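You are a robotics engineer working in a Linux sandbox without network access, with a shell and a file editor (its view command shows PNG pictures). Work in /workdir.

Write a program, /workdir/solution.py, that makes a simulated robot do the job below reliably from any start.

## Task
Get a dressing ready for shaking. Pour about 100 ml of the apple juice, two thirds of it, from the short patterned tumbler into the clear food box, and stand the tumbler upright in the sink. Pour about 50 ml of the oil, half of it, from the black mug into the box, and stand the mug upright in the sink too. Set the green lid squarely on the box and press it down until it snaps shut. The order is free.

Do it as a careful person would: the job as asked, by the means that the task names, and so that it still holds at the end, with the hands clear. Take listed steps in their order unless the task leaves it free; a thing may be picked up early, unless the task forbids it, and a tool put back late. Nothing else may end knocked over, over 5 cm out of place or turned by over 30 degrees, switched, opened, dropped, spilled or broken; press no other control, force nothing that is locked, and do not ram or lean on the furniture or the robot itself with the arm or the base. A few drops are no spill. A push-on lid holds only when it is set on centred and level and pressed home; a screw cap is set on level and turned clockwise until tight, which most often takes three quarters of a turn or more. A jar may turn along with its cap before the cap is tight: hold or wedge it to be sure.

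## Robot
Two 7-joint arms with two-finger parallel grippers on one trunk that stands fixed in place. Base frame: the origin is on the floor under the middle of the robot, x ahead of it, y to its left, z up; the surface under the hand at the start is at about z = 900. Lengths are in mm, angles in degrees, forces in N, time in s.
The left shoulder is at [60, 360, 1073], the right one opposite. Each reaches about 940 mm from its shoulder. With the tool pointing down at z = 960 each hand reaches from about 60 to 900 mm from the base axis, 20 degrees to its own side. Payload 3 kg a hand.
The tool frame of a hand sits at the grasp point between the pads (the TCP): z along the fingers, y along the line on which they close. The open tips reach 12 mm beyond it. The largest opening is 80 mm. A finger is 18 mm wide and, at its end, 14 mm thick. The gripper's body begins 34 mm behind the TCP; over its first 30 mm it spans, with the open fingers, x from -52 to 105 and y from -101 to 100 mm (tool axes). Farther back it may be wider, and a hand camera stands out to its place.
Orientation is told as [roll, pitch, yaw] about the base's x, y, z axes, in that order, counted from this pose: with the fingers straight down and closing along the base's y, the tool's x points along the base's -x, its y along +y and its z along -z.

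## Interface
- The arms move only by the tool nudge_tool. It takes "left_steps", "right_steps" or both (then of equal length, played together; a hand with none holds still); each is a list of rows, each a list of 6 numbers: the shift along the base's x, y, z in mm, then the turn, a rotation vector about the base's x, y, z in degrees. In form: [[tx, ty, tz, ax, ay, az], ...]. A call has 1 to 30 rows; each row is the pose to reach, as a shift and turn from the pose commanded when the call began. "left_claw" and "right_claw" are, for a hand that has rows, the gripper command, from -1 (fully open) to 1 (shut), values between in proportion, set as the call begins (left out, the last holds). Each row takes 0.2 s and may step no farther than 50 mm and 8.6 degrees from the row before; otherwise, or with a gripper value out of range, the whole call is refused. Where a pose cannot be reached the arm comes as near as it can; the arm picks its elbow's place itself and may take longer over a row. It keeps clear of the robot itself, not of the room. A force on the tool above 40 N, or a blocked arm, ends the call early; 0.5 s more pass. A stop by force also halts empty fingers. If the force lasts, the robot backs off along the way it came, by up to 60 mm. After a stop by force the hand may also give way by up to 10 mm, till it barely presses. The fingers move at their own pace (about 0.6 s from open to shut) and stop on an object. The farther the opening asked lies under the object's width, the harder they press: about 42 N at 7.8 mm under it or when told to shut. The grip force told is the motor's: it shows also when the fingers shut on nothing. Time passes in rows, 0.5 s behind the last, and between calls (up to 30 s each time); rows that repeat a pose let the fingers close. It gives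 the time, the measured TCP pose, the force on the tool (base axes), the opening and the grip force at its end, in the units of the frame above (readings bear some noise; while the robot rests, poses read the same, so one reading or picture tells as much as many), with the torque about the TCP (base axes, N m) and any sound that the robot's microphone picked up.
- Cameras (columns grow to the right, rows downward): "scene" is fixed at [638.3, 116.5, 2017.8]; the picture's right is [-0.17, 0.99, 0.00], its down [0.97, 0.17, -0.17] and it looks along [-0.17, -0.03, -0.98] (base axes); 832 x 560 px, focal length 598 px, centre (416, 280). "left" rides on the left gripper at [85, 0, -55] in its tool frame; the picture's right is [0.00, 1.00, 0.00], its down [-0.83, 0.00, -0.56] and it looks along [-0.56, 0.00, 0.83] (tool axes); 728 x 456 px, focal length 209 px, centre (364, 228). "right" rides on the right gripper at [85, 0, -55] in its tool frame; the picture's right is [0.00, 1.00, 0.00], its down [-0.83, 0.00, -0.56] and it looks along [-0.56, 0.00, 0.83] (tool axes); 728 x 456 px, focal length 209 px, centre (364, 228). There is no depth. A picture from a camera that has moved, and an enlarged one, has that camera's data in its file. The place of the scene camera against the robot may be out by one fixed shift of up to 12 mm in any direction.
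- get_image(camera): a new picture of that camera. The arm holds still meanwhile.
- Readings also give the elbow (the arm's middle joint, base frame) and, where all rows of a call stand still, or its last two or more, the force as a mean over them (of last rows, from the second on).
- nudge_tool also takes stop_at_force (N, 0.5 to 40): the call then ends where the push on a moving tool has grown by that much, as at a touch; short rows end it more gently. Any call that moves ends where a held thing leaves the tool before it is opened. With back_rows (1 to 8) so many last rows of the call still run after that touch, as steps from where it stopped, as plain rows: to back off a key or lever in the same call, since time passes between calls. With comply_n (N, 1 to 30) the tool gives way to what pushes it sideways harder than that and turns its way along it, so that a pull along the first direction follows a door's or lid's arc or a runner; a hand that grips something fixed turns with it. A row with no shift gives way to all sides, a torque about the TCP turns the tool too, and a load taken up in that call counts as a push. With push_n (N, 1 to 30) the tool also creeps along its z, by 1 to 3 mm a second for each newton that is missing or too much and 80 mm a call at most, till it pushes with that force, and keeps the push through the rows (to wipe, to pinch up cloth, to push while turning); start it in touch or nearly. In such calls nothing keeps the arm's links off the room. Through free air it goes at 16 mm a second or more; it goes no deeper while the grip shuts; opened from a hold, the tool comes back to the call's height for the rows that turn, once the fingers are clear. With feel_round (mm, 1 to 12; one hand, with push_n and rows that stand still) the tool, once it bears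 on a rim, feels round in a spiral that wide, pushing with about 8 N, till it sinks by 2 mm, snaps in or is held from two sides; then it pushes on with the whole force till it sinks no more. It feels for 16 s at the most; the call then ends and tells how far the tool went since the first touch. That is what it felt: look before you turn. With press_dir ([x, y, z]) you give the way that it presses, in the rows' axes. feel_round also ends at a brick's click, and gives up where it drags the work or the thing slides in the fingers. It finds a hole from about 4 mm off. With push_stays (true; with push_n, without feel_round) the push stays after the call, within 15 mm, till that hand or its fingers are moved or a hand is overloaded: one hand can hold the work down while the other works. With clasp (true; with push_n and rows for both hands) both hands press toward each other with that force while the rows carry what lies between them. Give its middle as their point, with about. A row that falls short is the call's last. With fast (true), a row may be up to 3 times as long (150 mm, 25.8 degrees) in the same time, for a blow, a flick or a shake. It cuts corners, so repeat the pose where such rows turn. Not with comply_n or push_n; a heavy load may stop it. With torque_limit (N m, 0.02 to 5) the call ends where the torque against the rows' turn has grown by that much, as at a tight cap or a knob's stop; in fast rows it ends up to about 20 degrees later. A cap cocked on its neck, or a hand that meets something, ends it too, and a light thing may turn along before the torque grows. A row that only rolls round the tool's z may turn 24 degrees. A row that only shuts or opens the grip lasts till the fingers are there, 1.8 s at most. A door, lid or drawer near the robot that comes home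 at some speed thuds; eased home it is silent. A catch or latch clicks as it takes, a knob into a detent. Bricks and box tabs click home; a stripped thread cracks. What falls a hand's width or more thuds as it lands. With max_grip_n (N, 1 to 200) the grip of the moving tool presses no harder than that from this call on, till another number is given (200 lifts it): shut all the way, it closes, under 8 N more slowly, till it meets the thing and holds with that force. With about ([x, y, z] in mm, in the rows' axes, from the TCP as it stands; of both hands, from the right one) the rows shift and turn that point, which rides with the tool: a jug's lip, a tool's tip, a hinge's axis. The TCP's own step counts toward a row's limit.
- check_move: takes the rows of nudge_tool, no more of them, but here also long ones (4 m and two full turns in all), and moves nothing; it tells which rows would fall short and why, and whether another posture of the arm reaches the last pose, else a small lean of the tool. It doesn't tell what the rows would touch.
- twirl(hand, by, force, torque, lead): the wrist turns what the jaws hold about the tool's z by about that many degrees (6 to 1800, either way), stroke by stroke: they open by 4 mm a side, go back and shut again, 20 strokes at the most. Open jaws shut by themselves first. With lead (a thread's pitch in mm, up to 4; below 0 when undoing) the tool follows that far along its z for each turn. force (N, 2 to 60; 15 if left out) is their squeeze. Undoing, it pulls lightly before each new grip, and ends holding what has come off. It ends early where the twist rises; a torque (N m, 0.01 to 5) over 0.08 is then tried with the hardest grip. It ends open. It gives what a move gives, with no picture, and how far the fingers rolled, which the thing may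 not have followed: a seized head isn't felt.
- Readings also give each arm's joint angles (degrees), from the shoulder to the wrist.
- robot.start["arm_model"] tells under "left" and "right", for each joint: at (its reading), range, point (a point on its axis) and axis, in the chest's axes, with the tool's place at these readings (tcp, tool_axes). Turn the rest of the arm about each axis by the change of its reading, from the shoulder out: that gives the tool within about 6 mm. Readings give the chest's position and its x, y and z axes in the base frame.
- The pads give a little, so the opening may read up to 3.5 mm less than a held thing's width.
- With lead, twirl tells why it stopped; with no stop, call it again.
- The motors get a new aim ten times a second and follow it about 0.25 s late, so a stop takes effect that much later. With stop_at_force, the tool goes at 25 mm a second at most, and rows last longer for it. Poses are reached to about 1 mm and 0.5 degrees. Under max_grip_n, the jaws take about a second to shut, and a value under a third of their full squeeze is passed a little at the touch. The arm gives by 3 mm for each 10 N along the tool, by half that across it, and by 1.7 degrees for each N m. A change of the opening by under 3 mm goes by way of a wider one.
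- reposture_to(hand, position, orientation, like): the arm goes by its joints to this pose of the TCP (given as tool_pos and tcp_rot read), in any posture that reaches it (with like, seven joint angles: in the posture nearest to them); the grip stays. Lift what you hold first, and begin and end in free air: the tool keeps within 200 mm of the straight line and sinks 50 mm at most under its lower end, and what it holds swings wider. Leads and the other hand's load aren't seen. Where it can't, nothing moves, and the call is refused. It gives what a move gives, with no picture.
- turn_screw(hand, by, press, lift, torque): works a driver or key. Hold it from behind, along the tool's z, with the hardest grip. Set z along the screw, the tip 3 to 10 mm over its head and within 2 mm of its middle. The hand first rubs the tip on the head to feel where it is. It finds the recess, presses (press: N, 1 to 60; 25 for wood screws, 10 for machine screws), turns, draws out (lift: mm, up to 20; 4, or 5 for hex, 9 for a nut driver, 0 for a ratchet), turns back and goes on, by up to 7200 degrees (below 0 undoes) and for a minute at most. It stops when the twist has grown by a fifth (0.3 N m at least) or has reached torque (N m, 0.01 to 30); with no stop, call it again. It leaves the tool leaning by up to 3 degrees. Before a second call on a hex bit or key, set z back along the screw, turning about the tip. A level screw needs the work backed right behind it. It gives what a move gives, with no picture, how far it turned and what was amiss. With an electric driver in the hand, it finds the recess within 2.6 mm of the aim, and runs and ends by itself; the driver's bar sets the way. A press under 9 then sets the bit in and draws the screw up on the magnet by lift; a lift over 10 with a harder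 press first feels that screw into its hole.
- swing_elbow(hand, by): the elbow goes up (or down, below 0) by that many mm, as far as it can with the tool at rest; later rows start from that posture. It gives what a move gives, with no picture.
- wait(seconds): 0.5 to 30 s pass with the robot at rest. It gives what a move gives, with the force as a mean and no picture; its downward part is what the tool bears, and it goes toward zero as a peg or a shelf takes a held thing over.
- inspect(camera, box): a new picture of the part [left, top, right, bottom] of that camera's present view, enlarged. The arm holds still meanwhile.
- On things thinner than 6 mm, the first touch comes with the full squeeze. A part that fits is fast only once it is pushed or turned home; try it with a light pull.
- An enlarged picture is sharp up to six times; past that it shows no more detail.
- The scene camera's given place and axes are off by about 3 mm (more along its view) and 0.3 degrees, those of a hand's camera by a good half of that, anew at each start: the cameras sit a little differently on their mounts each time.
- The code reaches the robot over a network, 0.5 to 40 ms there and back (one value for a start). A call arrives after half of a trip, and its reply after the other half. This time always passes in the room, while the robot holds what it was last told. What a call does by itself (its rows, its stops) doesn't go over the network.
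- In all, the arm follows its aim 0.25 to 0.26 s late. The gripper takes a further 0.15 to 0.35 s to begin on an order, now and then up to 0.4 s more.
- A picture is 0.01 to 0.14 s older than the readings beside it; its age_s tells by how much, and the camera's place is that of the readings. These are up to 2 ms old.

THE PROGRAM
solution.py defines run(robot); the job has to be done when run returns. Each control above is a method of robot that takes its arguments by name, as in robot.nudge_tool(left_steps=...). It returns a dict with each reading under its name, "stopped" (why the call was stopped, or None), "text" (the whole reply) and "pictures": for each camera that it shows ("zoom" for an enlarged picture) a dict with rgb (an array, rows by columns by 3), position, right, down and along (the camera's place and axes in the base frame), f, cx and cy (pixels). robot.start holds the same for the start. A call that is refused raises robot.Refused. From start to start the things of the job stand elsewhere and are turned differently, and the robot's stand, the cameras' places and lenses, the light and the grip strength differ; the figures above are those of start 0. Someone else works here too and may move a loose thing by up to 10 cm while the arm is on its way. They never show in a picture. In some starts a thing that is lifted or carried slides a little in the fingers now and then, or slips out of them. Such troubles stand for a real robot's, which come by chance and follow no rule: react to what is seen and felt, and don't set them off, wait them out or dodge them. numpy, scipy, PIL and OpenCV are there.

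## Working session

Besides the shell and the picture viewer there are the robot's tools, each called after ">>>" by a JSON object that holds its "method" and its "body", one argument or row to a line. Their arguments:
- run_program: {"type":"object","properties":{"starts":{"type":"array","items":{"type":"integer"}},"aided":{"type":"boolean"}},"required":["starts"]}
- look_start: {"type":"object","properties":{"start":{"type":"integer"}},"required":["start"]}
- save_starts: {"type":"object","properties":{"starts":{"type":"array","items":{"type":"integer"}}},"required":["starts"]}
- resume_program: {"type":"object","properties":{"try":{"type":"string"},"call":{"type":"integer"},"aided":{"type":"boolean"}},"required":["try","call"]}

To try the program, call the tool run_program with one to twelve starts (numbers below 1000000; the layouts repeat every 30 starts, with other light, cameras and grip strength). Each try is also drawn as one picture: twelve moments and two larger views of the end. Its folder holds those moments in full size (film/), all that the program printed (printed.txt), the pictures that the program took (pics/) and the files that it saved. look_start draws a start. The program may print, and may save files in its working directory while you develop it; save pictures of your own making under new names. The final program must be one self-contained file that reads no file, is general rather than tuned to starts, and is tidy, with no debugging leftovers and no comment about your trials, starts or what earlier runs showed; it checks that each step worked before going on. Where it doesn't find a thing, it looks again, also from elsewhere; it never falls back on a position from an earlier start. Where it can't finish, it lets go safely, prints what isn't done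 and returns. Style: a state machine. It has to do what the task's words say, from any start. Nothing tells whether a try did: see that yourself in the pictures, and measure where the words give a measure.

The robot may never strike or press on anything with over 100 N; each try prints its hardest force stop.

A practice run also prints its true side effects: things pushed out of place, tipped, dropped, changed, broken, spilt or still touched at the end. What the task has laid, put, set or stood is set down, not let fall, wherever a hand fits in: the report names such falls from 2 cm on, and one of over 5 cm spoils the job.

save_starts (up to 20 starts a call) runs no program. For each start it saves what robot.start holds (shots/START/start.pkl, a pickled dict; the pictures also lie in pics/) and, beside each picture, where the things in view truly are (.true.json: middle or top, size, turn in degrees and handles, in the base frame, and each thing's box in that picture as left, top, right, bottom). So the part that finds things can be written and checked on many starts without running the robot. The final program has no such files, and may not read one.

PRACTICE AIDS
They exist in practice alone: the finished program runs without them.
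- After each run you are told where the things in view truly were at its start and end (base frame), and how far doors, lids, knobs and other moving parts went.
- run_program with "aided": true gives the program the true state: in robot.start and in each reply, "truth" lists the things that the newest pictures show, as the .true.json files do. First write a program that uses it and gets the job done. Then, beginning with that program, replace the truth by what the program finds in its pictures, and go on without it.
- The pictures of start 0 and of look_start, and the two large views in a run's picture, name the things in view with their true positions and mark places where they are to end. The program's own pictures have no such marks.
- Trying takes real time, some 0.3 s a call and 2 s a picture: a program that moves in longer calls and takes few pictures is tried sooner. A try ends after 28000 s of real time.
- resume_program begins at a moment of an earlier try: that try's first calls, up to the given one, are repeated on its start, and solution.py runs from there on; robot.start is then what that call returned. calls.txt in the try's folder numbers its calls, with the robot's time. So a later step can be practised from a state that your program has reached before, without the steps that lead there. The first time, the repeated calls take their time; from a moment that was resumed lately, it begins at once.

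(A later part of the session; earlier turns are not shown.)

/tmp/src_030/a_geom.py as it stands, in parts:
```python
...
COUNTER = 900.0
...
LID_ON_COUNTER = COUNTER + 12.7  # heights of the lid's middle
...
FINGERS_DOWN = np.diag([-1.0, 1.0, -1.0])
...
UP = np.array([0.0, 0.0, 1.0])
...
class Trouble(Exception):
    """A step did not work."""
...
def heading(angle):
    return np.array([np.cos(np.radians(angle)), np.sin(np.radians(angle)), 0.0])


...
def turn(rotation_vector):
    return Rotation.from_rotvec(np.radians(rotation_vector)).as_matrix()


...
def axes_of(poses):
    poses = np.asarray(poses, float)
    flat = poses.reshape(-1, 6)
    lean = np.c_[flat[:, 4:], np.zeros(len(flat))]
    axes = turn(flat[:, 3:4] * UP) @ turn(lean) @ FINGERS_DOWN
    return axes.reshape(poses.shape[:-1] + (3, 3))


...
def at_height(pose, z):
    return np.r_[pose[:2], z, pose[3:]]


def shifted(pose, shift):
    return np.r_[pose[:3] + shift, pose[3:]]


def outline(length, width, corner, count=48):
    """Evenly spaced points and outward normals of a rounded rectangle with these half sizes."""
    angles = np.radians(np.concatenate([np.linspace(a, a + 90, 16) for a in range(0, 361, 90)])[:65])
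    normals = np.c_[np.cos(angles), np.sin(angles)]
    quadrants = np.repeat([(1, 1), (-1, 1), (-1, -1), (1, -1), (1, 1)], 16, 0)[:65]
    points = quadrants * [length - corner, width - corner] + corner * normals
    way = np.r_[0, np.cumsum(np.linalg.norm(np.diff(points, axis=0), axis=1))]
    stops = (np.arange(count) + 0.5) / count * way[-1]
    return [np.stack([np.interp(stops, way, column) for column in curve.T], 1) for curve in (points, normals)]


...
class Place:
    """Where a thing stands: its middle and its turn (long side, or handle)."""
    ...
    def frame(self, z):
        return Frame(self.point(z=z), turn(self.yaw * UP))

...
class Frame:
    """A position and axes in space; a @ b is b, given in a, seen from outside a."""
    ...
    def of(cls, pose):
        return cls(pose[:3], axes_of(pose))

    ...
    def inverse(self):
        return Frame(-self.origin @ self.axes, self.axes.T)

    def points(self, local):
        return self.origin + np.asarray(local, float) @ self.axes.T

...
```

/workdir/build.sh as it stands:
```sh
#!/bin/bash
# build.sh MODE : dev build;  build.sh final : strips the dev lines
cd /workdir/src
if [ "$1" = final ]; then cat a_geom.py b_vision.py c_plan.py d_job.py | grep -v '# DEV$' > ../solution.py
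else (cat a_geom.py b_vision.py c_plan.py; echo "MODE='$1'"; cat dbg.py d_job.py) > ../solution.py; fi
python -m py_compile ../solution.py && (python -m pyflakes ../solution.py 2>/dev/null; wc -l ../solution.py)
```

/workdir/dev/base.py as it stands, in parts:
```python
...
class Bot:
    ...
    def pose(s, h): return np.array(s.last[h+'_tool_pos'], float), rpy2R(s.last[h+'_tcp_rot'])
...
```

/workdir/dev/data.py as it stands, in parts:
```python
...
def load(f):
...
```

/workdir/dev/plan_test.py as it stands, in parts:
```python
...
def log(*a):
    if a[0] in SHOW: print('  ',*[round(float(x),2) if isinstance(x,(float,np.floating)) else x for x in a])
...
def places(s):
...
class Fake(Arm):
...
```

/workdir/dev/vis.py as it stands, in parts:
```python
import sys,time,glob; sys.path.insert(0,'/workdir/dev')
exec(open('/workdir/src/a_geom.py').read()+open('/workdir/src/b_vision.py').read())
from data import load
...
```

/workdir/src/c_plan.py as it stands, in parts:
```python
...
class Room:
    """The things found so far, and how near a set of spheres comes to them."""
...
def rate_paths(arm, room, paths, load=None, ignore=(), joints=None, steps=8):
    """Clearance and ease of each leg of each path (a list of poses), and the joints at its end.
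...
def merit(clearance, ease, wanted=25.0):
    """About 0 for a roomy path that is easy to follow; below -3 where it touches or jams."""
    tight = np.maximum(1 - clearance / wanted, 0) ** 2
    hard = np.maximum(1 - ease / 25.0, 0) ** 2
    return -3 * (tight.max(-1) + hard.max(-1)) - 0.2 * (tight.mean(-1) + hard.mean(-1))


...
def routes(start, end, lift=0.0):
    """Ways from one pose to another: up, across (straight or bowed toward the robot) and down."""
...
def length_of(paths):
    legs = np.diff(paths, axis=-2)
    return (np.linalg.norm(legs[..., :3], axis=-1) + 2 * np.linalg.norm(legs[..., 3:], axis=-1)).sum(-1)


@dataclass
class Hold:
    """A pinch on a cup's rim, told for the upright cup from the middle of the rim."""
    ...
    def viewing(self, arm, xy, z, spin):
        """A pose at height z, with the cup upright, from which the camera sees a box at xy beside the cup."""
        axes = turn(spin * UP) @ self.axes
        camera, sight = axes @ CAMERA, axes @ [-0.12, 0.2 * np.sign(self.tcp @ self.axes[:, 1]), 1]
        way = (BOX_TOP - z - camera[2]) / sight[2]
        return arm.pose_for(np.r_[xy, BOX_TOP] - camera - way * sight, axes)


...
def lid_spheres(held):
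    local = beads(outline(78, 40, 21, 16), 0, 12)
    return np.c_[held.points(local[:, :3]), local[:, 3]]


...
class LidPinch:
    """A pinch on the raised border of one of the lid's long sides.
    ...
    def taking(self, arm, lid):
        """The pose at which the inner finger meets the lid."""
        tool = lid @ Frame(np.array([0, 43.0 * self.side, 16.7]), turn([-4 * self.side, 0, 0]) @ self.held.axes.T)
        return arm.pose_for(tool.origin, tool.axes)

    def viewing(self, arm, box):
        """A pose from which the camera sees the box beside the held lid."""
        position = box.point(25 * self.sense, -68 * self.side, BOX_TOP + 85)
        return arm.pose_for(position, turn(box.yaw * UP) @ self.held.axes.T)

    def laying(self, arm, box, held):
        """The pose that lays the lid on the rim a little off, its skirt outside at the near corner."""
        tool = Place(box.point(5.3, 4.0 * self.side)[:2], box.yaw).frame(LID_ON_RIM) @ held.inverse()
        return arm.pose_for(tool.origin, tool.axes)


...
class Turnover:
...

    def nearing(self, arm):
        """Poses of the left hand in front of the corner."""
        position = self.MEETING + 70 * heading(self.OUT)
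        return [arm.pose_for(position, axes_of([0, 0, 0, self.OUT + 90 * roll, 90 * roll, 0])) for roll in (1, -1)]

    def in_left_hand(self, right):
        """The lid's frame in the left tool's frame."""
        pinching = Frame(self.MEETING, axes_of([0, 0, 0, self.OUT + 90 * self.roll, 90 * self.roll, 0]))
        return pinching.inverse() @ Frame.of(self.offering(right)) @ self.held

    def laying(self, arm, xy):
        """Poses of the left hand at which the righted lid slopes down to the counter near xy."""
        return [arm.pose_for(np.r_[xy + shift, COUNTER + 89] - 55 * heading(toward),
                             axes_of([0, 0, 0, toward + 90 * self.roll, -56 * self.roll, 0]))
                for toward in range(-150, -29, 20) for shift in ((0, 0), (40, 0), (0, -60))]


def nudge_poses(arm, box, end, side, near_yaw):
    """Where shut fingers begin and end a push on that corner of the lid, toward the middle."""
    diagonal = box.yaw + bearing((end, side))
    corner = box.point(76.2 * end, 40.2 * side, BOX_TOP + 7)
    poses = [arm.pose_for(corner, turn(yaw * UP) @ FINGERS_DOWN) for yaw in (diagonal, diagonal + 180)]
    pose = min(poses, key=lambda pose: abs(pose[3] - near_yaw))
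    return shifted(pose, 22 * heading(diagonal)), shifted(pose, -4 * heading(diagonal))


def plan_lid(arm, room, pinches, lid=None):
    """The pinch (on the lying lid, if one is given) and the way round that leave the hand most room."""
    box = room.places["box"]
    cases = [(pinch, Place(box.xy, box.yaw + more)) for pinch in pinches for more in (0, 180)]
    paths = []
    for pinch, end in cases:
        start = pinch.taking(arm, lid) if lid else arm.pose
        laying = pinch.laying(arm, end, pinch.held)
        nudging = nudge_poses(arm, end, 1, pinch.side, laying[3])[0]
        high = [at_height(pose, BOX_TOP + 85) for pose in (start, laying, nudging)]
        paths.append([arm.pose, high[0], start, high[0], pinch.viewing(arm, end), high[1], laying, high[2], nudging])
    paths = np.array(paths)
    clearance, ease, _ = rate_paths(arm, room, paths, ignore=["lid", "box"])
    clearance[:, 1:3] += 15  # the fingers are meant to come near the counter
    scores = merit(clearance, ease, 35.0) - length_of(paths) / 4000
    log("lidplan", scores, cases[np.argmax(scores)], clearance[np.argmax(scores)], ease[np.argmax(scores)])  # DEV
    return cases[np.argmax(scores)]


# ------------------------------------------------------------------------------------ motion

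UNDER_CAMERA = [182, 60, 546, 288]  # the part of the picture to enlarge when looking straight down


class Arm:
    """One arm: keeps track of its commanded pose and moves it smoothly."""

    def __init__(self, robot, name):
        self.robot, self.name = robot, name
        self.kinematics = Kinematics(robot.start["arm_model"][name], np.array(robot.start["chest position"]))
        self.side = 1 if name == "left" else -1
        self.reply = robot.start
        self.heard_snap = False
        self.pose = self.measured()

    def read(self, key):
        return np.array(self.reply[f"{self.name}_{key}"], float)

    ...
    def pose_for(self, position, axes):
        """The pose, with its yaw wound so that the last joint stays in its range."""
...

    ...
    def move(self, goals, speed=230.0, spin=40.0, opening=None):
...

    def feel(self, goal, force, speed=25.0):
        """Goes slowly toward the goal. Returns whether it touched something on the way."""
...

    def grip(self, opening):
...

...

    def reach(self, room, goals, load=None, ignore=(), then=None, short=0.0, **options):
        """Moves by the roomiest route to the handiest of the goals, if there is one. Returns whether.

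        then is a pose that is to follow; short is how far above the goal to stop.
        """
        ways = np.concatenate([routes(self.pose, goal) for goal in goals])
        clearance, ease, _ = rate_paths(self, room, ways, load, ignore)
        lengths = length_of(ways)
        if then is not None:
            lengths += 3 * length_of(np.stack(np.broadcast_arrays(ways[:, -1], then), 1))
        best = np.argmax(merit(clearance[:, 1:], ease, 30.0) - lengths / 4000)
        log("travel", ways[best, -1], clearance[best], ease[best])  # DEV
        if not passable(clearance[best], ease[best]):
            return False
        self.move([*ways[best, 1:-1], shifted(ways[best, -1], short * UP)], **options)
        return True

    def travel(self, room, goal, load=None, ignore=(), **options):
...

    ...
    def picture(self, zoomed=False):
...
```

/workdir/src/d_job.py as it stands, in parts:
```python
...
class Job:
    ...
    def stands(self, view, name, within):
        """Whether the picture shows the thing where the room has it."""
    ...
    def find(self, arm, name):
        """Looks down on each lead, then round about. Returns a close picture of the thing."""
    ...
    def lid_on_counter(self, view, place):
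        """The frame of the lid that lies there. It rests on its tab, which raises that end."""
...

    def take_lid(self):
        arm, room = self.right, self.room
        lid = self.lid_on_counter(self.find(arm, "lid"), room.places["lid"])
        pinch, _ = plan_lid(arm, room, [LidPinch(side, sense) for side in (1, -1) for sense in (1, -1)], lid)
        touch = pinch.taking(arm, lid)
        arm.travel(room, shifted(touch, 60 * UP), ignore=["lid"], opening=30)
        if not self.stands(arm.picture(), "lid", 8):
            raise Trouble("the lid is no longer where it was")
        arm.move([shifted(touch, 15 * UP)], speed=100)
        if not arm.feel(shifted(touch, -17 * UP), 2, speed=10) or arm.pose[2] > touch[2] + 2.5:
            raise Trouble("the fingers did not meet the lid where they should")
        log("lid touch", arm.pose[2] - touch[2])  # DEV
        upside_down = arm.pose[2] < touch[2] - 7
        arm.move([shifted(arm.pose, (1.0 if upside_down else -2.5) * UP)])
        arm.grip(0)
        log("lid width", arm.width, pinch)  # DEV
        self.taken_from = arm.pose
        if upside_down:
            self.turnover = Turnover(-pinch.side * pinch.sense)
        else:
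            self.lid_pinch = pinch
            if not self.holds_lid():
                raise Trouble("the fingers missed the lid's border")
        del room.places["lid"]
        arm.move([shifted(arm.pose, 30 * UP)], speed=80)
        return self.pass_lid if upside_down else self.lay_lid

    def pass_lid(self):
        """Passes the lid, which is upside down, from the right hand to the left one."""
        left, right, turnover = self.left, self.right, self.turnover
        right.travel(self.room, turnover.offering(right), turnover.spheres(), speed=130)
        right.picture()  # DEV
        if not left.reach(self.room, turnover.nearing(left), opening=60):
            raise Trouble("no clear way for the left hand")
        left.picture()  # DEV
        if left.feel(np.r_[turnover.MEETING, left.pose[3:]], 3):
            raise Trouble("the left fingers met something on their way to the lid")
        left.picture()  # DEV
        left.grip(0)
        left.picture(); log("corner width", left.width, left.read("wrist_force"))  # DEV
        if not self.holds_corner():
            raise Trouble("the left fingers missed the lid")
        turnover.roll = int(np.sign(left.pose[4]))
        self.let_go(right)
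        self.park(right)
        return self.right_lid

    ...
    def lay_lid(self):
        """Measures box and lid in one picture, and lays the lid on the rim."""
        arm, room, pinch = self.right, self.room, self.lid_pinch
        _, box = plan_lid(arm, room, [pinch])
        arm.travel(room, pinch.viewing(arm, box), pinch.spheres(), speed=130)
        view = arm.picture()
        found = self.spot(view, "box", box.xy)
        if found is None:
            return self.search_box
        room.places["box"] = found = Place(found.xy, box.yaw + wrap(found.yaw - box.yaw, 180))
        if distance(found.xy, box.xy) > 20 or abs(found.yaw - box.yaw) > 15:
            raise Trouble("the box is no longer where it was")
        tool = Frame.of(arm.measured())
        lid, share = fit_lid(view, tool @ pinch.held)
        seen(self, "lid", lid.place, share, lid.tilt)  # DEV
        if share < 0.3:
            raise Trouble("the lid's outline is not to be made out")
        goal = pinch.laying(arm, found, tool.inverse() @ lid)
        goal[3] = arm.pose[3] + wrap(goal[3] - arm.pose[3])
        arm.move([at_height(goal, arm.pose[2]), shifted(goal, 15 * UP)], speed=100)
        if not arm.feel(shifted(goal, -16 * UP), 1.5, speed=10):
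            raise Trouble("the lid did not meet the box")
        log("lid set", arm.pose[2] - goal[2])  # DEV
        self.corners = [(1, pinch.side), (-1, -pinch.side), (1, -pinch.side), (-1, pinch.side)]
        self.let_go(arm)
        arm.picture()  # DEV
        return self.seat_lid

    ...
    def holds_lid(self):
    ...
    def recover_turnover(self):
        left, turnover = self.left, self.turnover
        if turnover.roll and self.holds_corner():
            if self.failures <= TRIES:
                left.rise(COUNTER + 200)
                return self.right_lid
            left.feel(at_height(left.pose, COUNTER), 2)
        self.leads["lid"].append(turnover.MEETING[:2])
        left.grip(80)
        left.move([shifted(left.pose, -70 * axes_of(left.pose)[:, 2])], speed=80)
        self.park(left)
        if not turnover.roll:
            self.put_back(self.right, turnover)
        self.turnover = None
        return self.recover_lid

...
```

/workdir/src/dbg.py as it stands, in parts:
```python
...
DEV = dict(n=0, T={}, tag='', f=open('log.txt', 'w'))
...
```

```bash
cd /workdir; python - <<'EOF'
import re
p='src/c_plan.py'; s=open(p).read()
a=s.index('@dataclass\nclass Turnover:'); b=s.index('    def nearing(self, arm):')
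s=s[:a]+'''LID_PINCHES = [LidPinch(side, sense) for side in (1, -1) for sense in (1, -1)]


@dataclass
class Turnover:
    """Righting a lid that lies upside down.

    The right hand offers it by the skirt; the left one pinches a corner top and bottom, and rolls it over.
    """
    pinch: LidPinch
    end: int  # of the lid, at which the offered corner lies
    roll: int = 0  # 1 or -1: whether the left tool's y points up as it pinches; 0 till then

    MEETING = np.array([450.0, -230.0, 1095.0])
    OUT = 120.0  # bearing of the offered corner

    @property
    def side(self):
        """The side of the right tool's y to which the lid stands out."""
        return -self.pinch.side * self.pinch.sense

    @property
    def held(self):
        """The lid's frame in the right tool's frame."""
        return Frame(np.array([0, 47.3 * self.side, 10.0]), np.eye(3))

    def spheres(self):
        return lid_spheres(self.held)

    def offering(self, arm):
        axes = turn((self.OUT - (90 - 35 * self.end) * self.side) * UP) @ FINGERS_DOWN
        bend = self.held.points([-55.6 * self.end, 18.8 * self.side, 0])
        return arm.pose_for(self.MEETING - 21 * heading(self.OUT) - axes @ bend, axes)

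'''+s[b:]
s=s.replace('''    return cases[np.argmax(scores)]


# ------------------------------------------------------------------------------------ motion''','''    return cases[np.argmax(scores)]


def plan_turnover(arm, room, lid):
    """The pinch on the skirt from which the way to the left hand is shortest."""
    cases = [Turnover(pinch, end) for pinch in LID_PINCHES for end in (1, -1)]
    paths = []
    for turnover in cases:
        start = turnover.pinch.taking(arm, lid)
        paths.append([arm.pose, at_height(start, 1025), start, at_height(start, 1025), turnover.offering(arm)])
    paths = np.array(paths)
    clearance, ease, _ = rate_paths(arm, room, paths, ignore=["lid"])
    clearance[:, 1:3] += 15
    scores = merit(clearance[:, 1:], ease[:, 1:]) - length_of(paths[:, 3:]) / 300
    log("turnplan", scores, cases[np.argmax(scores)], paths[np.argmax(scores), 2:])  # DEV
    return cases[np.argmax(scores)]


# ------------------------------------------------------------------------------------ motion''')
s=s.replace('''    def reach(self, room, goals, load=None, ignore=(), then=None, short=0.0, **options):
        """Moves by the roomiest route to the handiest of the goals, if there is one. Returns whether.

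        then is a pose that is to follow; short is how far above the goal to stop.
        """''','''    def reach(self, room, goals, load=None, ignore=(), then=None, short=0.0, low=False, **options):
        """Moves by the roomiest route to the handiest of the goals, if there is one. Returns whether.

        then is a pose that is to follow; short is how far above the goal to stop; low favours low routes.
        """''')
s=s.replace('''        lengths = length_of(ways)
        if then''','''        lengths = length_of(ways) + (16 * ways[:, 1, 2] if low else 0)
        if then''')
s=s.replace('''log("travel", ways[best, -1], clearance[best], ease[best])''','''log("travel", ways[best, -1], clearance[best], ease[best], ways[best, 1, 2])''')
open(p,'w').write(s)

p='src/d_job.py'; s=open(p).read()
a=s.index('    def take_lid(self):'); b=s.index('    def pass_lid(self):')
s=s[:a]+'''    def touch_lid(self, pinch, lid):
        """Lowers the fingers astride the lid's side. Returns whether it is upside down, and so hollow."""
        arm = self.right
        touch = pinch.taking(arm, lid)
        arm.travel(self.room, shifted(touch, 60 * UP), ignore=["lid"], opening=30)
        if not self.stands(arm.picture(), "lid", 8):
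            raise Trouble("the lid is no longer where it was")
        arm.move([shifted(touch, 15 * UP)], speed=100)
        if not arm.feel(shifted(touch, -17 * UP), 2, speed=10) or arm.pose[2] > touch[2] + 2.5:
            raise Trouble("the fingers did not meet the lid where they should")
        log("lid touch", arm.pose[2] - touch[2])  # DEV
        return arm.pose[2] < touch[2] - 7

    def take_lid(self):
        arm, room = self.right, self.room
        lid = self.lid_on_counter(self.find(arm, "lid"), room.places["lid"])
        pinch, _ = plan_lid(arm, room, LID_PINCHES, lid)
        upside_down = self.touch_lid(pinch, lid)
        if upside_down:
            turnover = plan_turnover(arm, room, lid)
            if turnover.pinch != pinch:
                self.touch_lid(turnover.pinch, lid)
        arm.move([shifted(arm.pose, (-0.5 if upside_down else -2.5) * UP)])
        arm.grip(0)
        log("lid width", arm.width, pinch)  # DEV
        self.taken_from = arm.pose
        if upside_down:
            self.turnover = turnover
            if arm.width < 1:
                raise Trouble("the fingers missed the lid's skirt")
        else:
            self.lid_pinch = pinch
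            if not self.holds_lid():
                raise Trouble("the fingers missed the lid's border")
        del room.places["lid"]
        arm.move([shifted(arm.pose, 30 * UP)], speed=80)
        return self.pass_lid if upside_down else self.lay_lid

'''+s[b:]
s=s.replace("right.travel(self.room, turnover.offering(right), turnover.spheres(), speed=130)","right.travel(self.room, turnover.offering(right), turnover.spheres(), low=True, speed=130)")
s=s.replace("arm.travel(room, pinch.viewing(arm, box), pinch.spheres(), speed=130)","arm.travel(room, pinch.viewing(arm, box), pinch.spheres(), low=True, speed=130)")
open(p,'w').write(s)
EOF
./build.sh flip; cat > /tmp/ft.py <<'EOF'
import os; os.environ['SHOW']='travel turnplan'
exec(open('/workdir/dev/plan_test.py').read().split("if __name__")[0])
for s,lidxy,yaw in ((14,(435,-336),80),(6,(490,-420),20),(4,(360,-250),140),(26,(400,-330),0),(28,(480,-400),50)):
    P=places(s); P['tumbler']=Place(P['sink'].xy+(-60,-100)); P['mug']=Place(P['sink'].xy+(-60,80)); P['lid']=Place(np.array(lidxy,float),yaw)
    rob=types.SimpleNamespace(start=pickle.load(open(f'/workdir/shots/{s}/start.pkl','rb')))
    print('==',s,P['box'],P['drainer'])
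    L,R=Fake(rob,'left'),Fake(rob,'right'); room=Room(); room.places=P
    L.move([np.array((450,430,1220,0,0,0.))]); R.move([np.r_[lidxy[0]+45,lidxy[1],950,90,0,0]])
    lid=P['lid'].frame(LID_ON_COUNTER)
    T=plan_turnover(R,room,lid); del P['lid']; R.move([shifted(T.pinch.taking(R,lid),20*UP)])
    R.travel(room,T.offering(R),T.spheres(),low=True)
    print(L.reach(room,T.nearing(L))); L.move([np.r_[T.MEETING,L.pose[3:]]]); T.roll=int(np.sign(L.pose[4])); print('   q',np.degrees(L.joints),np.degrees(R.joints),T.in_left_hand(R).origin)
    print(L.reach(room,T.laying(L,np.array(lidxy,float)),lid_spheres(T.in_left_hand(R)),['counter'])); print('   q',np.degrees(L.joints))
    print(L.reach(room,[np.array((450,430,1220,0,0,0.))]))
EOF
python /tmp/ft.py 2>&1 | cut -c1-230
```

```text
1511 ../solution.py
== 14 Place(xy=array([ 329., -173.]), yaw=0.0) Place(xy=array([ 698., -177.]), yaw=90)
   turnplan [-3.2 -3.8 -3.5 -3.1 -1.9 -2.4 -3.9 -4.2] Turnover(pinch=LidPinch(side=-1, sense=1), end=1, roll=0) [[ 477.3 -343.5  929.4   80.     4.    -0. ]
 [ 477.3 -343.5 1025.    80.     4.    -0. ]
 [ 496.9 -326.5 1105.    65.     0.     0. ]]
   travel [ 496.9 -326.5 1105.    65.     0.     0. ] [ 10.9  64.3  87.7 111.4] [26.1 30.9 34.8 38.8] 1025.0
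   travel [ 415.  -169.4 1095.    30.   -90.    -0. ] [200.  137.6  96.1  31.3] [48.2 27.9 -8.3 -9.2] 1220.0
False
   q [ 33.   33.1  33.4  73.3 -17.8  78.7  65.5] [ 13.6 -20.7  -8.4 135.2  -3.2  65.3 -57.9] [68.3 34.8  0. ]
   travel [ 387.4 -308.5  989.   -30.     0.     0. ] [122.  87.  52.  16.] [34.1 32.7 29.3 29.8] 1095.0
True
   q [ 40.8  46.1  35.7  69.7 -26.3  72.1  45.9]
   travel [ 450.  430. 1220.    0.    0.    0.] [ 69.1  68.8 118.2 200. ] [29.4 39.5 40.2 48.1] 1025.0
True
== 6 Place(xy=array([ 480., -150.]), yaw=-90.0) Place(xy=array([ 798., -227.]), yaw=90)
   turnplan [-1.5 -3.  -1.6 -2.1 -0.8 -0.7 -6.1 -8. ] Turnover(pinch=LidPinch(side=-1, sense=1), end=-1, roll=0) [[ 504.7 -460.4  929.4   20.     4.    -0. ]
 [ 504.7 -460.4 1025.    20.     4.    -0. ]
 [ 510.1 -318.9 1105.    -5.     0.     0. ]]
   travel [ 510.1 -318.9 1105.    -5.     0.     0. ] [ 37.4  86.2  98.1 119.2] [31.8 35.8 37.  41.1] 1025.0
   travel [ 415.  -169.4 1095.    30.   -90.    -0. ] [265.5 225.5 105.1  49.1] [48.2 27.8 -8.4 -9.2] 1220.0
False
   q [ 34.3  32.7  31.5  73.3 -16.7  78.5  65. ] [  3.7 -17.9   1.4 132.9   0.5  65.1   9.8] [ 68.3 -34.8   0. ]
   travel [ 471.2 -368.3  989.   -70.     0.     0. ] [121.   87.7  71.6  48.6] [  34.3    9.2 -263.7 -258.5] 1095.0
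False
   q [ 34.3  32.7  31.5  73.3 -16.7  78.5  65. ]
   travel [ 450.  430. 1220.    0.    0.    0.] [121.  128.8 195.8 252.4] [34.3 41.7 44.1 48.2] 1095.0
True
== 4 Place(xy=array([287., -76.]), yaw=80.0) Place(xy=array([ 698., -127.]), yaw=90)
   turnplan [-4.9 -6.3 -5.3 -4.9 -1.7 -2.2 -2.6 -2.8] Turnover(pinch=LidPinch(side=-1, sense=1), end=1, roll=0) [[ 387.6 -217.1  929.4  140.     4.     0. ]
 [ 387.6 -217.1 1025.   140.     4.     0. ]
 [ 496.9 -326.5 1105.    65.     0.     0. ]]
   travel [ 496.9 -326.5 1105.    65.     0.     0. ] [ 16.5  57.4 111.2 111.4] [15.4 21.4 29.8 38.8] 1025.0
   travel [ 415.  -169.4 1095.    30.   -90.    -0. ] [200.  137.1 104.2  47.5] [48.2 28.1 -8.3 -9.2] 1220.0
False
   q [ 31.4  33.7  35.9  73.2 -19.4  79.   66.3] [ 18.2 -21.  -12.6 135.2  -4.9  65.4 -56.5] [68.3 34.8  0. ]
   travel [ 400. -195.  989.  -90.    0.    0.] [122.   94.3  49.5  29.2] [33.8 35.1 42.8 46.4] 1095.0
True
   q [ 15.2  32.3  51.2  99.5 -28.2  62.  -14.3]
   travel [ 450.  430. 1220.    0.    0.    0.] [ 72.7  81.5 100.8 169.2] [46.  30.5 39.5 48.4] 1025.0
True
== 26 Place(xy=array([ 359., -182.]), yaw=-174.0) Place(xy=array([ 698., -227.]), yaw=90)
   turnplan [-3.8 -3.5 -3.3 -3.7 -2.2 -1.9 -1.8 -3.7] Turnover(pinch=LidPinch(side=-1, sense=-1), end=1, roll=0) [[ 400.  -373.   929.4  180.    -4.     0. ]
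 [ 400.  -373.  1025.   180.    -4.     0. ]
 [ 510.1 -318.9 1105.   175.     0.     0. ]]
   travel [ 510.1 -318.9 1105.   175.     0.     0. ] [ 37.4  63.2  72.  105. ] [10.4 17.1 29.3 41.2] 1025.0
   travel [ 415.  -169.4 1095.    30.   -90.    -0. ] [200.  150.2  96.5  32.2] [48.2 27.8 -8.4 -9.3] 1220.0
False
   q [ 33.3  33.   33.   73.2 -17.6  78.7  65.4] [  30.7  -19.7  -23.3  132.8   -8.4   65.6 -162.9] [ 68.3 -34.8   0. ]
   travel [ 364.6 -347.9  989.   -50.     0.     0. ] [121.5  87.   57.1  40.1] [34.1 28.6 16.6 17.3] 1095.0
True
   q [ 47.1  53.7  36.8  56.4 -29.6  77.9  27.8]
   travel [ 450.  430. 1220.    0.    0.    0.] [ 80.5  76.2 125.2 200. ] [16.6 32.7 40.  48.1] 1025.0
True
== 28 Place(xy=array([ 572., -141.]), yaw=11.0) Place(xy=array([ 848., -177.]), yaw=90)
   turnplan [-1.8 -2.9 -6.4 -6.  -0.5 -0.8 -5.7 -3.8] Turnover(pinch=LidPinch(side=-1, sense=1), end=1, roll=0) [[ 512.9 -427.6  929.4   50.     4.     0. ]
 [ 512.9 -427.6 1025.    50.     4.     0. ]
 [ 496.9 -326.5 1105.    65.     0.     0. ]]
   travel [ 496.9 -326.5 1105.    65.     0.     0. ] [ 37.4 108.5 116.  130.4] [33.1 37.  37.3 38.8] 1025.0
   travel [ 415.  -169.4 1095.    30.   -90.    -0. ] [253.  221.2 133.4  92. ] [48.1 28.1 -8.3 -9.2] 1220.0
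False
   q [ 31.2  33.8  36.2  73.2 -19.6  79.1  66.4] [  9.9 -20.5  -5.1 135.2  -2.   65.3 -59. ] [68.3 34.8  0. ]
   travel [ 461.2 -408.3  989.   -70.     0.     0. ] [132.4 114.8 105.4  57.2] [  33.8  -43.1 -261.5 -271.9] 1095.0
False
   q [ 31.2  33.8  36.2  73.2 -19.6  79.1  66.4]
   travel [ 450.  430. 1220.    0.    0.    0.] [132.4 135.6 191.8 237.8] [33.8 40.6 44.1 48.1] 1095.0
True
```

```bash
cd /workdir; python - <<'EOF'
p='src/c_plan.py'; s=open(p).read()
a=s.index('    def offering(self, arm):'); b=s.index('    def laying(self, arm, xy):')
s=s[:a]+'''    def offering(self, arm):
        tip = turn(self.SLOPE * heading(self.OUT - 90))
        axes = tip @ turn((self.OUT - (90 - 35 * self.end) * self.side) * UP) @ FINGERS_DOWN
        bend = self.held.points([-55.6 * self.end, 18.8 * self.side, 0])
        return arm.pose_for(self.MEETING - 21 * tip @ heading(self.OUT) - axes @ bend, axes)

    def pinching(self, roll):
        """The left tool's frame on the corner."""
        return Frame(self.MEETING, axes_of([0, 0, 0, self.OUT + 90 * roll, (90 - self.SLOPE) * roll, 0]))

    def nearing(self, arm):
        """Poses of the left hand in front of the corner."""
        tools = [self.pinching(roll) for roll in (1, -1)]
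        return [arm.pose_for(tool.points([0, 0, -60]), tool.axes) for tool in tools]

    def in_left_hand(self, right):
        """The lid's frame in the left tool's frame."""
        return self.pinching(self.roll).inverse() @ Frame.of(self.offering(right)) @ self.held

'''+s[b:]
s=s.replace('''    OUT = 120.0  # bearing of the offered corner
''','''    OUT = 120.0  # bearing of the offered corner
    SLOPE = 20.0  # by which it points up
''')
open(p,'w').write(s)
EOF
./build.sh flip; cat > /tmp/ft2.py <<'EOF'
import os; os.environ['SHOW']='none'
exec(open('/workdir/dev/plan_test.py').read().split("if __name__")[0])
s=14
P=places(s); P['tumbler']=Place(P['sink'].xy+(-60,-100)); P['mug']=Place(P['sink'].xy+(-60,80)); del P['lid']
rob=types.SimpleNamespace(start=pickle.load(open(f'/workdir/shots/{s}/start.pkl','rb')))
room=Room(); room.places=P
for slope in (10,20,30):
 for out in (100,120,140):
  for M in ((450,-230,1075),(420,-230,1095),(450,-180,1095)):
    Turnover.SLOPE=slope; Turnover.OUT=out; Turnover.MEETING=np.array(M,float)
    L,R=Fake(rob,'left'),Fake(rob,'right')
    L.move([np.array((450,430,1220,0,0,0.))]); R.move([np.r_[440,-330,950,60,0,0]])
    T=Turnover(LID_PINCHES[0],1)
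    r=[]
    for g in T.nearing(L):
        ways=routes(L.pose,g); ways=np.concatenate([ways,np.r_[T.MEETING,g[3:]][None,None].repeat(len(ways),0)],1)
        c,e,j=rate_paths(L,room,ways); k=np.argmax(merit(c[:,1:],e,30)); r.append((round(c[k,1:].min()),round(e[k,1:].min())))
    q=[]
    for pinch in LID_PINCHES[:2]:
      for end in (1,-1):
        T=Turnover(pinch,end); ways=routes(R.pose,T.offering(R)); c,e,j=rate_paths(R,room,ways,T.spheres()); k=np.argmax(merit(c[:,1:],e,30)); q.append((round(c[k,-1]),round(e[k,-1])))
    print(slope,out,M,r,q)
print(np.degrees(L.kinematics.limits))
for n in range(30):
    P=places(n); print(n,P['lid'].xy,P['box'].xy,P['drainer'].xy,[ (k,v.xy) for k,v in P.items() if k.startswith('bottle')])
EOF
python /tmp/ft2.py 2>&1 | cut -c1-200
```

```text
1516 ../solution.py
10 100 (450, -230, 1075) [(30, -8), (30, 30)] [(62, 32), (90, 14), (90, 30), (62, 32)]
10 100 (420, -230, 1095) [(42, -10), (42, 29)] [(86, 30), (123, 18), (123, 27), (86, 30)]
10 100 (450, -180, 1095) [(54, -11), (54, 29)] [(81, 34), (107, 16), (107, 32), (81, 35)]
10 120 (450, -230, 1075) [(-6, -29), (22, -10)] [(61, 40), (81, 13), (81, 38), (61, 41)]
10 120 (420, -230, 1095) [(-12, -27), (42, -16)] [(81, 37), (113, 15), (113, 35), (81, 37)]
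10 120 (450, -180, 1095) [(45, -28), (45, -4)] [(81, 43), (99, 8), (99, 40), (81, 43)]
10 140 (450, -230, 1075) [(22, 18), (-2, -41)] [(61, 23), (73, 25), (73, 46), (61, 48)]
10 140 (420, -230, 1095) [(42, 5), (-45, -35)] [(81, 25), (99, 27), (99, 42), (81, 44)]
10 140 (450, -180, 1095) [(42, 2), (-11, -25)] [(81, 25), (90, 19), (90, 49), (81, 51)]
20 100 (450, -230, 1075) [(40, 1), (40, 33)] [(39, 31), (82, 13), (82, 29), (39, 32)]
20 100 (420, -230, 1095) [(54, -5), (54, 31)] [(67, 28), (116, 17), (116, 26), (67, 29)]
20 100 (450, -180, 1095) [(68, 5), (68, 32)] [(58, 32), (100, 15), (100, 30), (58, 33)]
20 120 (450, -230, 1075) [(34, -12), (34, -11)] [(38, 33), (63, 17), (63, 40), (38, 42)]
20 120 (420, -230, 1095) [(46, -7), (54, -22)] [(58, 38), (97, 18), (97, 36), (58, 39)]
20 120 (450, -180, 1095) [(58, -4), (58, 0)] [(58, 38), (81, 12), (81, 41), (58, 44)]
20 140 (450, -230, 1075) [(34, 31), (21, 2)] [(38, 15), (52, 25), (52, 49), (38, 51)]
20 140 (420, -230, 1095) [(54, 21), (1, 4)] [(58, 24), (80, 27), (80, 45), (58, 47)]
20 140 (450, -180, 1095) [(54, -1), (16, -15)] [(58, 19), (72, 20), (72, 52), (58, 54)]
30 100 (450, -230, 1075) [(54, 10), (54, 35)] [(18, 30), (76, 13), (76, 29), (18, 32)]
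30 100 (420, -230, 1095) [(69, -8), (69, 34)] [(49, 27), (105, 17), (105, 25), (49, 28)]
30 100 (450, -180, 1095) [(83, 6), (83, 35)] [(37, 31), (73, 15), (73, 29), (37, 32)]
30 120 (450, -230, 1075) [(49, -2), (49, -1)] [(17, 25), (48, 18), (48, 41), (17, 44)]
30 120 (420, -230, 1095) [(51, -11), (60, -5)] [(37, 34), (69, 20), (69, 37), (37, 40)]
30 120 (450, -180, 1095) [(73, 4), (73, 8)] [(37, 31), (64, 16), (64, 42), (37, 45)]
30 140 (450, -230, 1075) [(49, 32), (33, 18)] [(17, 5), (34, 25), (34, 53), (17, 55)]
30 140 (420, -230, 1095) [(69, 27), (12, 17)] [(37, 21), (64, 27), (64, 48), (37, 50)]
30 140 (450, -180, 1095) [(69, 16), (31, 16)] [(37, 11), (53, 20), (53, 54), (37, 57)]
[[-164.  164.]
 [ -99.   99.]
 [-164.  164.]
 [   6.  174.]
 [-164.  164.]
 [ -33.  179.]
 [-209.  119.]]
0 [ 490. -321.] [ 477. -135.] [ 798. -177.] [('bottle', array([676., 124.]))]
1 [ 390. -321.] [ 434. -132.] [ 698. -177.] [('bottle', array([576., 124.]))]
2 [ 490. -271.] [582. -79.] [ 798. -127.] [('bottle', array([676., 174.]))]
3 [ 490. -371.] [ 427. -178.] [ 798. -227.] [('bottle', array([676.,  74.]))]
4 [ 390. -271.] [287. -76.] [ 698. -127.] [('bottle', array([576., 174.]))]
5 [ 490. -271.] [505. -72.] [ 798. -127.] [('bottle', array([676., 174.]))]
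6 [ 490. -371.] [ 480. -150.] [ 798. -227.] [('bottle', array([676.,  74.]))]
7 [ 440. -271.] [394. -63.] [ 748. -127.] [('bottle', array([626., 174.]))]
8 [ 390. -321.] [ 386. -146.] [ 698. -177.] [('bottle', array([576., 124.]))]
9 [ 390. -371.] [ 380. -150.] [ 698. -227.] [('bottle', array([576.,  74.]))]
10 [ 390. -371.] [ 411. -172.] [ 698. -227.] [('bottle', array([576.,  74.]))]
11 [ 440. -271.] [424. -92.] [ 748. -127.] [('bottle', array([626., 174.]))]
12 [ 440. -271.] [441. -91.] [ 748. -127.] [('bottle', array([626., 174.]))]
13 [ 490. -371.] [ 459. -195.] [ 798. -227.] [('bottle', array([676.,  74.]))]
14 [ 390. -321.] [ 329. -173.] [ 698. -177.] [('bottle', array([576., 124.]))]
15 [ 440. -321.] [ 483. -134.] [ 748. -177.] [('bottle', array([626., 124.]))]
16 [ 440. -271.] [466. -68.] [ 748. -127.] [('bottle', array([626., 174.]))]
17 [ 440. -271.] [498. -58.] [ 748. -127.] [('bottle', array([626., 174.]))]
18 [ 440. -321.] [390. -96.] [ 748. -177.] [('bottle', array([626., 124.]))]
19 [ 390. -321.] [ 432. -124.] [ 698. -177.] [('bottle', array([576., 124.]))]
20 [ 490. -271.] [428. -89.] [ 798. -127.] [('bottle', array([676., 174.]))]
21 [ 490. -271.] [531. -88.] [ 798. -127.] [('bottle', array([676., 174.]))]
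22 [ 440. -271.] [452. -86.] [ 748. -127.] [('bottle', array([626., 174.]))]
23 [ 440. -371.] [ 458. -153.] [ 748. -227.] [('bottle', array([626.,  74.]))]
24 [ 440. -321.] [ 438. -133.] [ 748. -177.] [('bottle', array([626., 124.]))]
25 [ 490. -371.] [ 449. -187.] [ 798. -227.] [('bottle', array([676.,  74.]))]
26 [ 390. -371.] [ 359. -182.] [ 698. -227.] [('bottle', array([576.,  74.]))]
27 [ 490. -371.] [ 426. -175.] [ 798. -227.] [('bottle', array([676.,  74.]))]
28 [ 540. -321.] [ 572. -141.] [ 848. -177.] [('bottle', array([726., 124.]))]
29 [ 390. -371.] [ 433. -162.] [ 698. -227.] [('bottle', array([576.,  74.]))]
```

```bash
cd /workdir; python - <<'EOF'
p='src/c_plan.py'; s=open(p).read()
a=s.index('@dataclass\nclass Turnover:'); b=s.index('def nudge_poses(')
s=s[:a]+'''@dataclass
class Turnover:
    """Righting a lid that lies upside down.

    The right hand offers it by the skirt; the left one pinches a corner top and bottom, and rolls it over.
    """
    pinch: LidPinch
    end: int  # of the lid, at which the offered corner lies
    passed: bool = False  # to the left hand

    OUT, SLOPE = 100.0, 20.0  # bearing of the offered corner, and by how much it points up
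    MEETING = np.array([430.0, -230.0, 1085.0, OUT - 90, SLOPE - 90, 0.0])  # the left hand's pose on it

    @property
    def side(self):
        """The side of the right tool's y to which the lid stands out."""
        return -self.pinch.side * self.pinch.sense

    @property
    def held(self):
        """The lid's frame in the right tool's frame."""
        return Frame(np.array([0, 47.3 * self.side, 10.0]), np.eye(3))

    def spheres(self):
        return lid_spheres(self.held)

    def offering(self, arm):
        tip = turn(self.SLOPE * heading(self.OUT - 90))
        axes = tip @ turn((self.OUT - (90 - 35 * self.end) * self.side) * UP) @ FINGERS_DOWN
        bend = self.held.points([-55.6 * self.end, 18.8 * self.side, 0])
        return arm.pose_for(self.MEETING[:3] - 21 * tip @ heading(self.OUT) - axes @ bend, axes)

    def in_left_hand(self, right):
        """The lid's frame in the left tool's frame."""
        return Frame.of(self.MEETING).inverse() @ Frame.of(self.offering(right)) @ self.held

    def laying(self, arm, xy):
        """Poses of the left hand at which the righted lid slopes down to the counter near xy."""
        return [arm.pose_for(np.r_[xy + shift, COUNTER + 89] - 55 * heading(toward),
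                             axes_of([0, 0, 0, toward - 90, 56, 0]))
                for toward in range(-150, -29, 20) for shift in ((0, 0), (40, 0), (0, -60), (-60, 0))]


'''+s[b:]
s=s.replace('''def outline(length''','''def outline(length''')
open(p,'w').write(s)
p='src/a_geom.py'; s=open(p).read()
s=s.replace('''def outline(length''','''def drawn_back(pose, way):
    return shifted(pose, -way * axes_of(pose)[:, 2])


def outline(length''',1)
open(p,'w').write(s)
p='src/d_job.py'; s=open(p).read()
s=s.replace('''        if not left.reach(self.room, turnover.nearing(left), opening=60):
            raise Trouble("no clear way for the left hand")
''','''        left.travel(self.room, drawn_back(turnover.MEETING, 60), opening=60)
''')
s=s.replace("left.feel(np.r_[turnover.MEETING, left.pose[3:]], 3)","left.feel(turnover.MEETING, 3)")
s=s.replace("turnover.roll = int(np.sign(left.pose[4]))","turnover.passed = True")
s=s.replace("turnover.roll","turnover.passed")
s=s.replace("left.move([shifted(left.pose, -70 * axes_of(left.pose)[:, 2])], speed=80)","left.move([drawn_back(left.pose, 70)], speed=80)")
open(p,'w').write(s)
EOF
./build.sh flip; sed -i 's/print(L.reach(room,T.nearing(L))); L.move(\[np.r_\[T.MEETING,L.pose\[3:\]\]\]); T.roll=int(np.sign(L.pose\[4\]));/print(L.reach(room,[drawn_back(T.MEETING,60)])); L.move([T.MEETING]);/' /tmp/ft.py; python /tmp/ft.py 2>&1 | grep -v '^ \[' | cut -c1-200
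```

```text
1509 ../solution.py
== 14 Place(xy=array([ 329., -173.]), yaw=0.0) Place(xy=array([ 698., -177.]), yaw=90)
   turnplan [-2.8 -3.8 -3.2 -2.8 -2.  -2.4 -3.8 -5.1] Turnover(pinch=LidPinch(side=-1, sense=1), end=1, passed=False) [[ 477.3 -343.5  929.4   80.     4.    -0. ]
   travel [ 440.5 -333.7 1057.8   45.    16.4  -11.5] [ 10.9  65.1  87.7 102.3] [26.1 30.4 26.7 26.7] 1025.0
   travel [ 420.2 -174.5 1105.5   10.   -70.     0. ] [200.  124.1  71.9  71.9] [48.2 32.4 31.4 45.9] 1220.0
True
   q [ 41.   13.1  17.6 112.  120.8  22.2 -44.4] [ 11.7 -26.6 -15.  147.3  14.5  63.4 -53.7] [34.8  0.  68.3]
   travel [ 327.4 -308.5  989.  -120.    56.    -0. ] [54.1 53.7 51.8 28.1] [44.5 28.6 26.  61.5] 1160.0
True
   q [ 69.4  25.    2.3 106.  -89.2  33.9  24.5]
   travel [ 450.  430. 1220.    0.    0.    0.] [ 28.5  49.2 140.7 200. ] [61.3 39.  37.4 49. ] 1065.0
True
== 6 Place(xy=array([ 480., -150.]), yaw=-90.0) Place(xy=array([ 798., -227.]), yaw=90)
   turnplan [ -1.3  -4.6  -1.7  -2.1  -0.7  -0.8  -6.2 -11.6] Turnover(pinch=LidPinch(side=-1, sense=1), end=1, passed=False) [[ 504.7 -460.4  929.4   20.     4.    -0. ]
   travel [ 440.5 -333.7 1057.8   45.    16.4  -11.5] [ 37.4  91.2  97.5 101.3] [31.8 29.9 26.7 26.7] 1025.0
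   travel [ 420.2 -174.5 1105.5   10.   -70.     0. ] [265.5 217.4  69.5  69.5] [48.2 32.3 31.3 45.9] 1220.0
True
   q [ 43.3  12.9  15.1 112.1 120.8  22.6 -44. ] [ 10.5 -26.5 -13.9 147.3  15.   63.5 -54.1] [34.8  0.  68.3]
   travel [ 394.6 -377.9  989.  -140.    56.    -0. ] [50.  65.2 46.1 57.6] [43.7 35.4 28.6 20.6] 1110.0
True
   q [ 74.3  40.8 -16.9  85.4 -79.7   3.1   5.1]
   travel [ 450.  430. 1220.    0.    0.    0.] [ 58.5  78.9 136.5 300. ] [23.5 51.8 45.6 48.8] 1215.0
True
== 4 Place(xy=array([287., -76.]), yaw=80.0) Place(xy=array([ 698., -127.]), yaw=90)
   turnplan [-4.6 -5.  -5.  -4.6 -1.7 -2.2 -2.5 -3.2] Turnover(pinch=LidPinch(side=-1, sense=1), end=1, passed=False) [[ 387.6 -217.1  929.4  140.     4.     0. ]
   travel [ 440.5 -333.7 1057.8   45.    16.4  -11.5] [ 16.5  54.8  91.9 102.3] [15.4 21.4 26.5 26.5] 1025.0
   travel [ 420.2 -174.5 1105.5   10.   -70.     0. ] [200.  120.9  93.9  93.9] [48.2 32.6 31.6 45.9] 1220.0
True
   q [ 38.   13.4  20.9 111.9 120.8  21.6 -45. ] [ 16.2 -27.3 -19.3 147.5  12.3  62.9 -51.8] [34.8  0.  68.3]
   travel [ 312.4 -282.5  989.  -120.    56.    -0. ] [99.9 66.4 42.4 40.4] [43.9 33.7 32.2 61.6] 1160.0
True
   q [ 63.6  20.9   9.4 112.2 -93.   36.3  27.7]
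   travel [ 450.  430. 1220.    0.    0.    0.] [ 34.7  44.3 138.7 200. ] [61.6 34.2 33.7 48.8] 1025.0
True
== 26 Place(xy=array([ 359., -182.]), yaw=-174.0) Place(xy=array([ 698., -227.]), yaw=90)
   turnplan [-3.4 -4.2 -3.2 -3.7 -1.9 -1.8 -1.8 -5.1] Turnover(pinch=LidPinch(side=-1, sense=-1), end=1, passed=False) [[ 400.  -373.   929.4  180.    -4.     0. ]
   travel [ 455.6 -331.1 1057.8  155.   -16.4  -11.5] [37.4 55.  52.9 53.3] [10.4 16.7 24.1 28.7] 1025.0
   travel [ 420.2 -174.5 1105.5   10.   -70.     0. ] [200.  133.3  71.7  71.7] [48.2 32.4 31.4 45.9] 1220.0
True
   q [ 41.5  13.1  17.1 112.  120.8  22.3 -44.4] [  29.7  -27.1  -31.5  145.3    6.8   61.5 -156.9] [-34.8   0.   68.3]
   travel [ 292.4 -302.5  989.  -120.    56.    -0. ] [47.5 60.9 32.  30. ] [43.7 39.9 38.2 64.5] 1110.0
True
   q [ 72.9  22.7   2.1 109.3 -88.4  36.3  26.4]
   travel [ 450.  430. 1220.    0.    0.    0.] [ 30.   34.6 132.2 200. ] [64.5 35.1 34.1 49.1] 1025.0
True
== 28 Place(xy=array([ 572., -141.]), yaw=11.0) Place(xy=array([ 848., -177.]), yaw=90)
   turnplan [-1.5 -5.  -6.1 -5.7 -0.5 -0.9 -5.5 -6. ] Turnover(pinch=LidPinch(side=-1, sense=1), end=1, passed=False) [[ 512.9 -427.6  929.4   50.     4.     0. ]
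   travel [ 440.5 -333.7 1057.8   45.    16.4  -11.5] [ 37.4 105.  115.3 122.2] [33.1 32.2 26.8 26.8] 1025.0
   travel [ 420.2 -174.5 1105.5   10.   -70.     0. ] [253.  227.1 101.8 101.8] [48.1 32.6 31.6 45.9] 1220.0
True
   q [ 37.7  13.4  21.3 111.9 120.7  21.6 -45. ] [  8.  -26.2 -11.6 147.2  16.1  63.8 -55. ] [34.8  0.  68.3]
   travel [ 432.4 -372.5  989.  -120.    56.    -0. ] [77.8 84.9 38.4 79.7] [43.3 41.4 31.8 41.5] 1085.0
True
   q [ 72.1  41.5 -10.5  82.5 -71.7  24.5   6.7]
   travel [ 450.  430. 1220.    0.    0.    0.] [ 34.7  84.  157.6 307. ] [41.2 46.6 41.4 49.2] 1025.0
True
```

>>> {"method": "resume_program", "body": {
  "try": "030_start14",
  "call": 82,
  "aided": true
}}

```text
start 14: the program ran to its end; ended at 540 s after 91 calls; force stops 0; side effects: none; picture: runs/034_start14/film.png
truly, at the start (base frame, mm): patterned tumbler middle [652.0, 59.0, 946.0], turned -78.0 degrees; food box middle [329.0, -173.0, 930.0], turned 0.0 degrees; sink bowl top [621.0, 408.0, 750.0], turned -90.0 degrees; mug middle [325.0, 323.0, 941.0], turned -3.0 degrees; beer bottle middle [576.0, 124.0, 1004.0], turned -90.0 degrees; tall glass middle [710.0, 125.0, 964.0], turned -82.0 degrees; soap pump middle [868.0, 177.0, 1056.0], slid to -0.0 (shut 0.0, open 11.0); dish drainer middle [698.0, -177.0, 950.0], turned -90.0 degrees; table fork middle [449.0, 162.0, 907.0], turned -17.0 degrees; pump collar middle [872.0, 180.0, 973.0], turned -86.0 degrees; mixer tap spout middle [829.0, 528.0, 1170.0], turned to 24.0 degrees (shut 0.0, open 60.0); tall glass middle [810.0, 128.0, 964.0], turned -65.0 degrees; dish brush middle [489.0, 75.0, 922.0], turned -24.0 degrees; lid middle [390.0, -321.0, 913.0], turned -90.0 degrees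; chequered chopping board middle [927.0, 341.0, 1072.0], turned -90.0 degrees; soap dispenser middle [872.0, 180.0, 965.0], turned -86.0 degrees
truly, at the end (base frame, mm): patterned tumbler middle [568.0, 300.0, 796.0], turned 65.0 degrees; food box middle [329.0, -173.0, 930.0], turned 0.0 degrees; sink bowl top [621.0, 408.0, 750.0], turned -90.0 degrees; mug middle [560.0, 476.0, 791.0], turned 19.0 degrees; lid middle [439.0, -323.0, 913.0], turned -144.0 degrees; dish drainer middle [699.0, -176.0, 950.0], turned -90.0 degrees; dish brush middle [490.0, 78.0, 922.0], turned -24.0 degrees; sprayer pump head middle [639.0, -472.0, 945.0], turned -5.0 degrees; relief valve middle [628.0, -563.0, 960.0], slid to -0.0 (shut 0.0, open 8.0); sprayer plunger middle [615.0, -579.0, 928.0], slid to 0.0 (shut 0.0, open 85.0); beer bottle middle [576.0, 124.0, 1004.0], turned -90.0 degrees; table fork middle [449.0, 162.0, 907.0], turned -17.0 degrees; pot of basil middle [825.0, -485.0, 1025.0], turned -60.0 degrees; tall glass middle [710.0, 125.0, 964.0], turned -82.0 degrees
truly, parts that move: soap pump slides from 0 (shut) to 11 (open) mm: -0 at the start, -0 to -0 on the way, -0 at the end; mixer tap spout turns from 0 (shut) to 60 (open) degrees: 24 at the start, 24 to 24 on the way, 24 at the end; relief valve slides from 0 (shut) to 8 (open) mm: -0 at the start, -0 to -0 on the way, -0 at the end; sprayer plunger slides from 0 (shut) to 85 (open) mm: 0 at the start, 0 to 0 on the way, 0 at the end; thumb lever turns from 0 (shut) to 14 (open) degrees: -0 at the start, -0 to -0 on the way, -0 at the end
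take_lid: the fingers did not meet the lid where they should
take_lid: the fingers did not meet the lid where they should
right_lid: no clear way for the left hand
take_lid: the fingers did not meet the lid where they should
take_lid: the fingers did not meet the lid where they should
finish: no clear way for the left hand
Not done: snap the lid on
```

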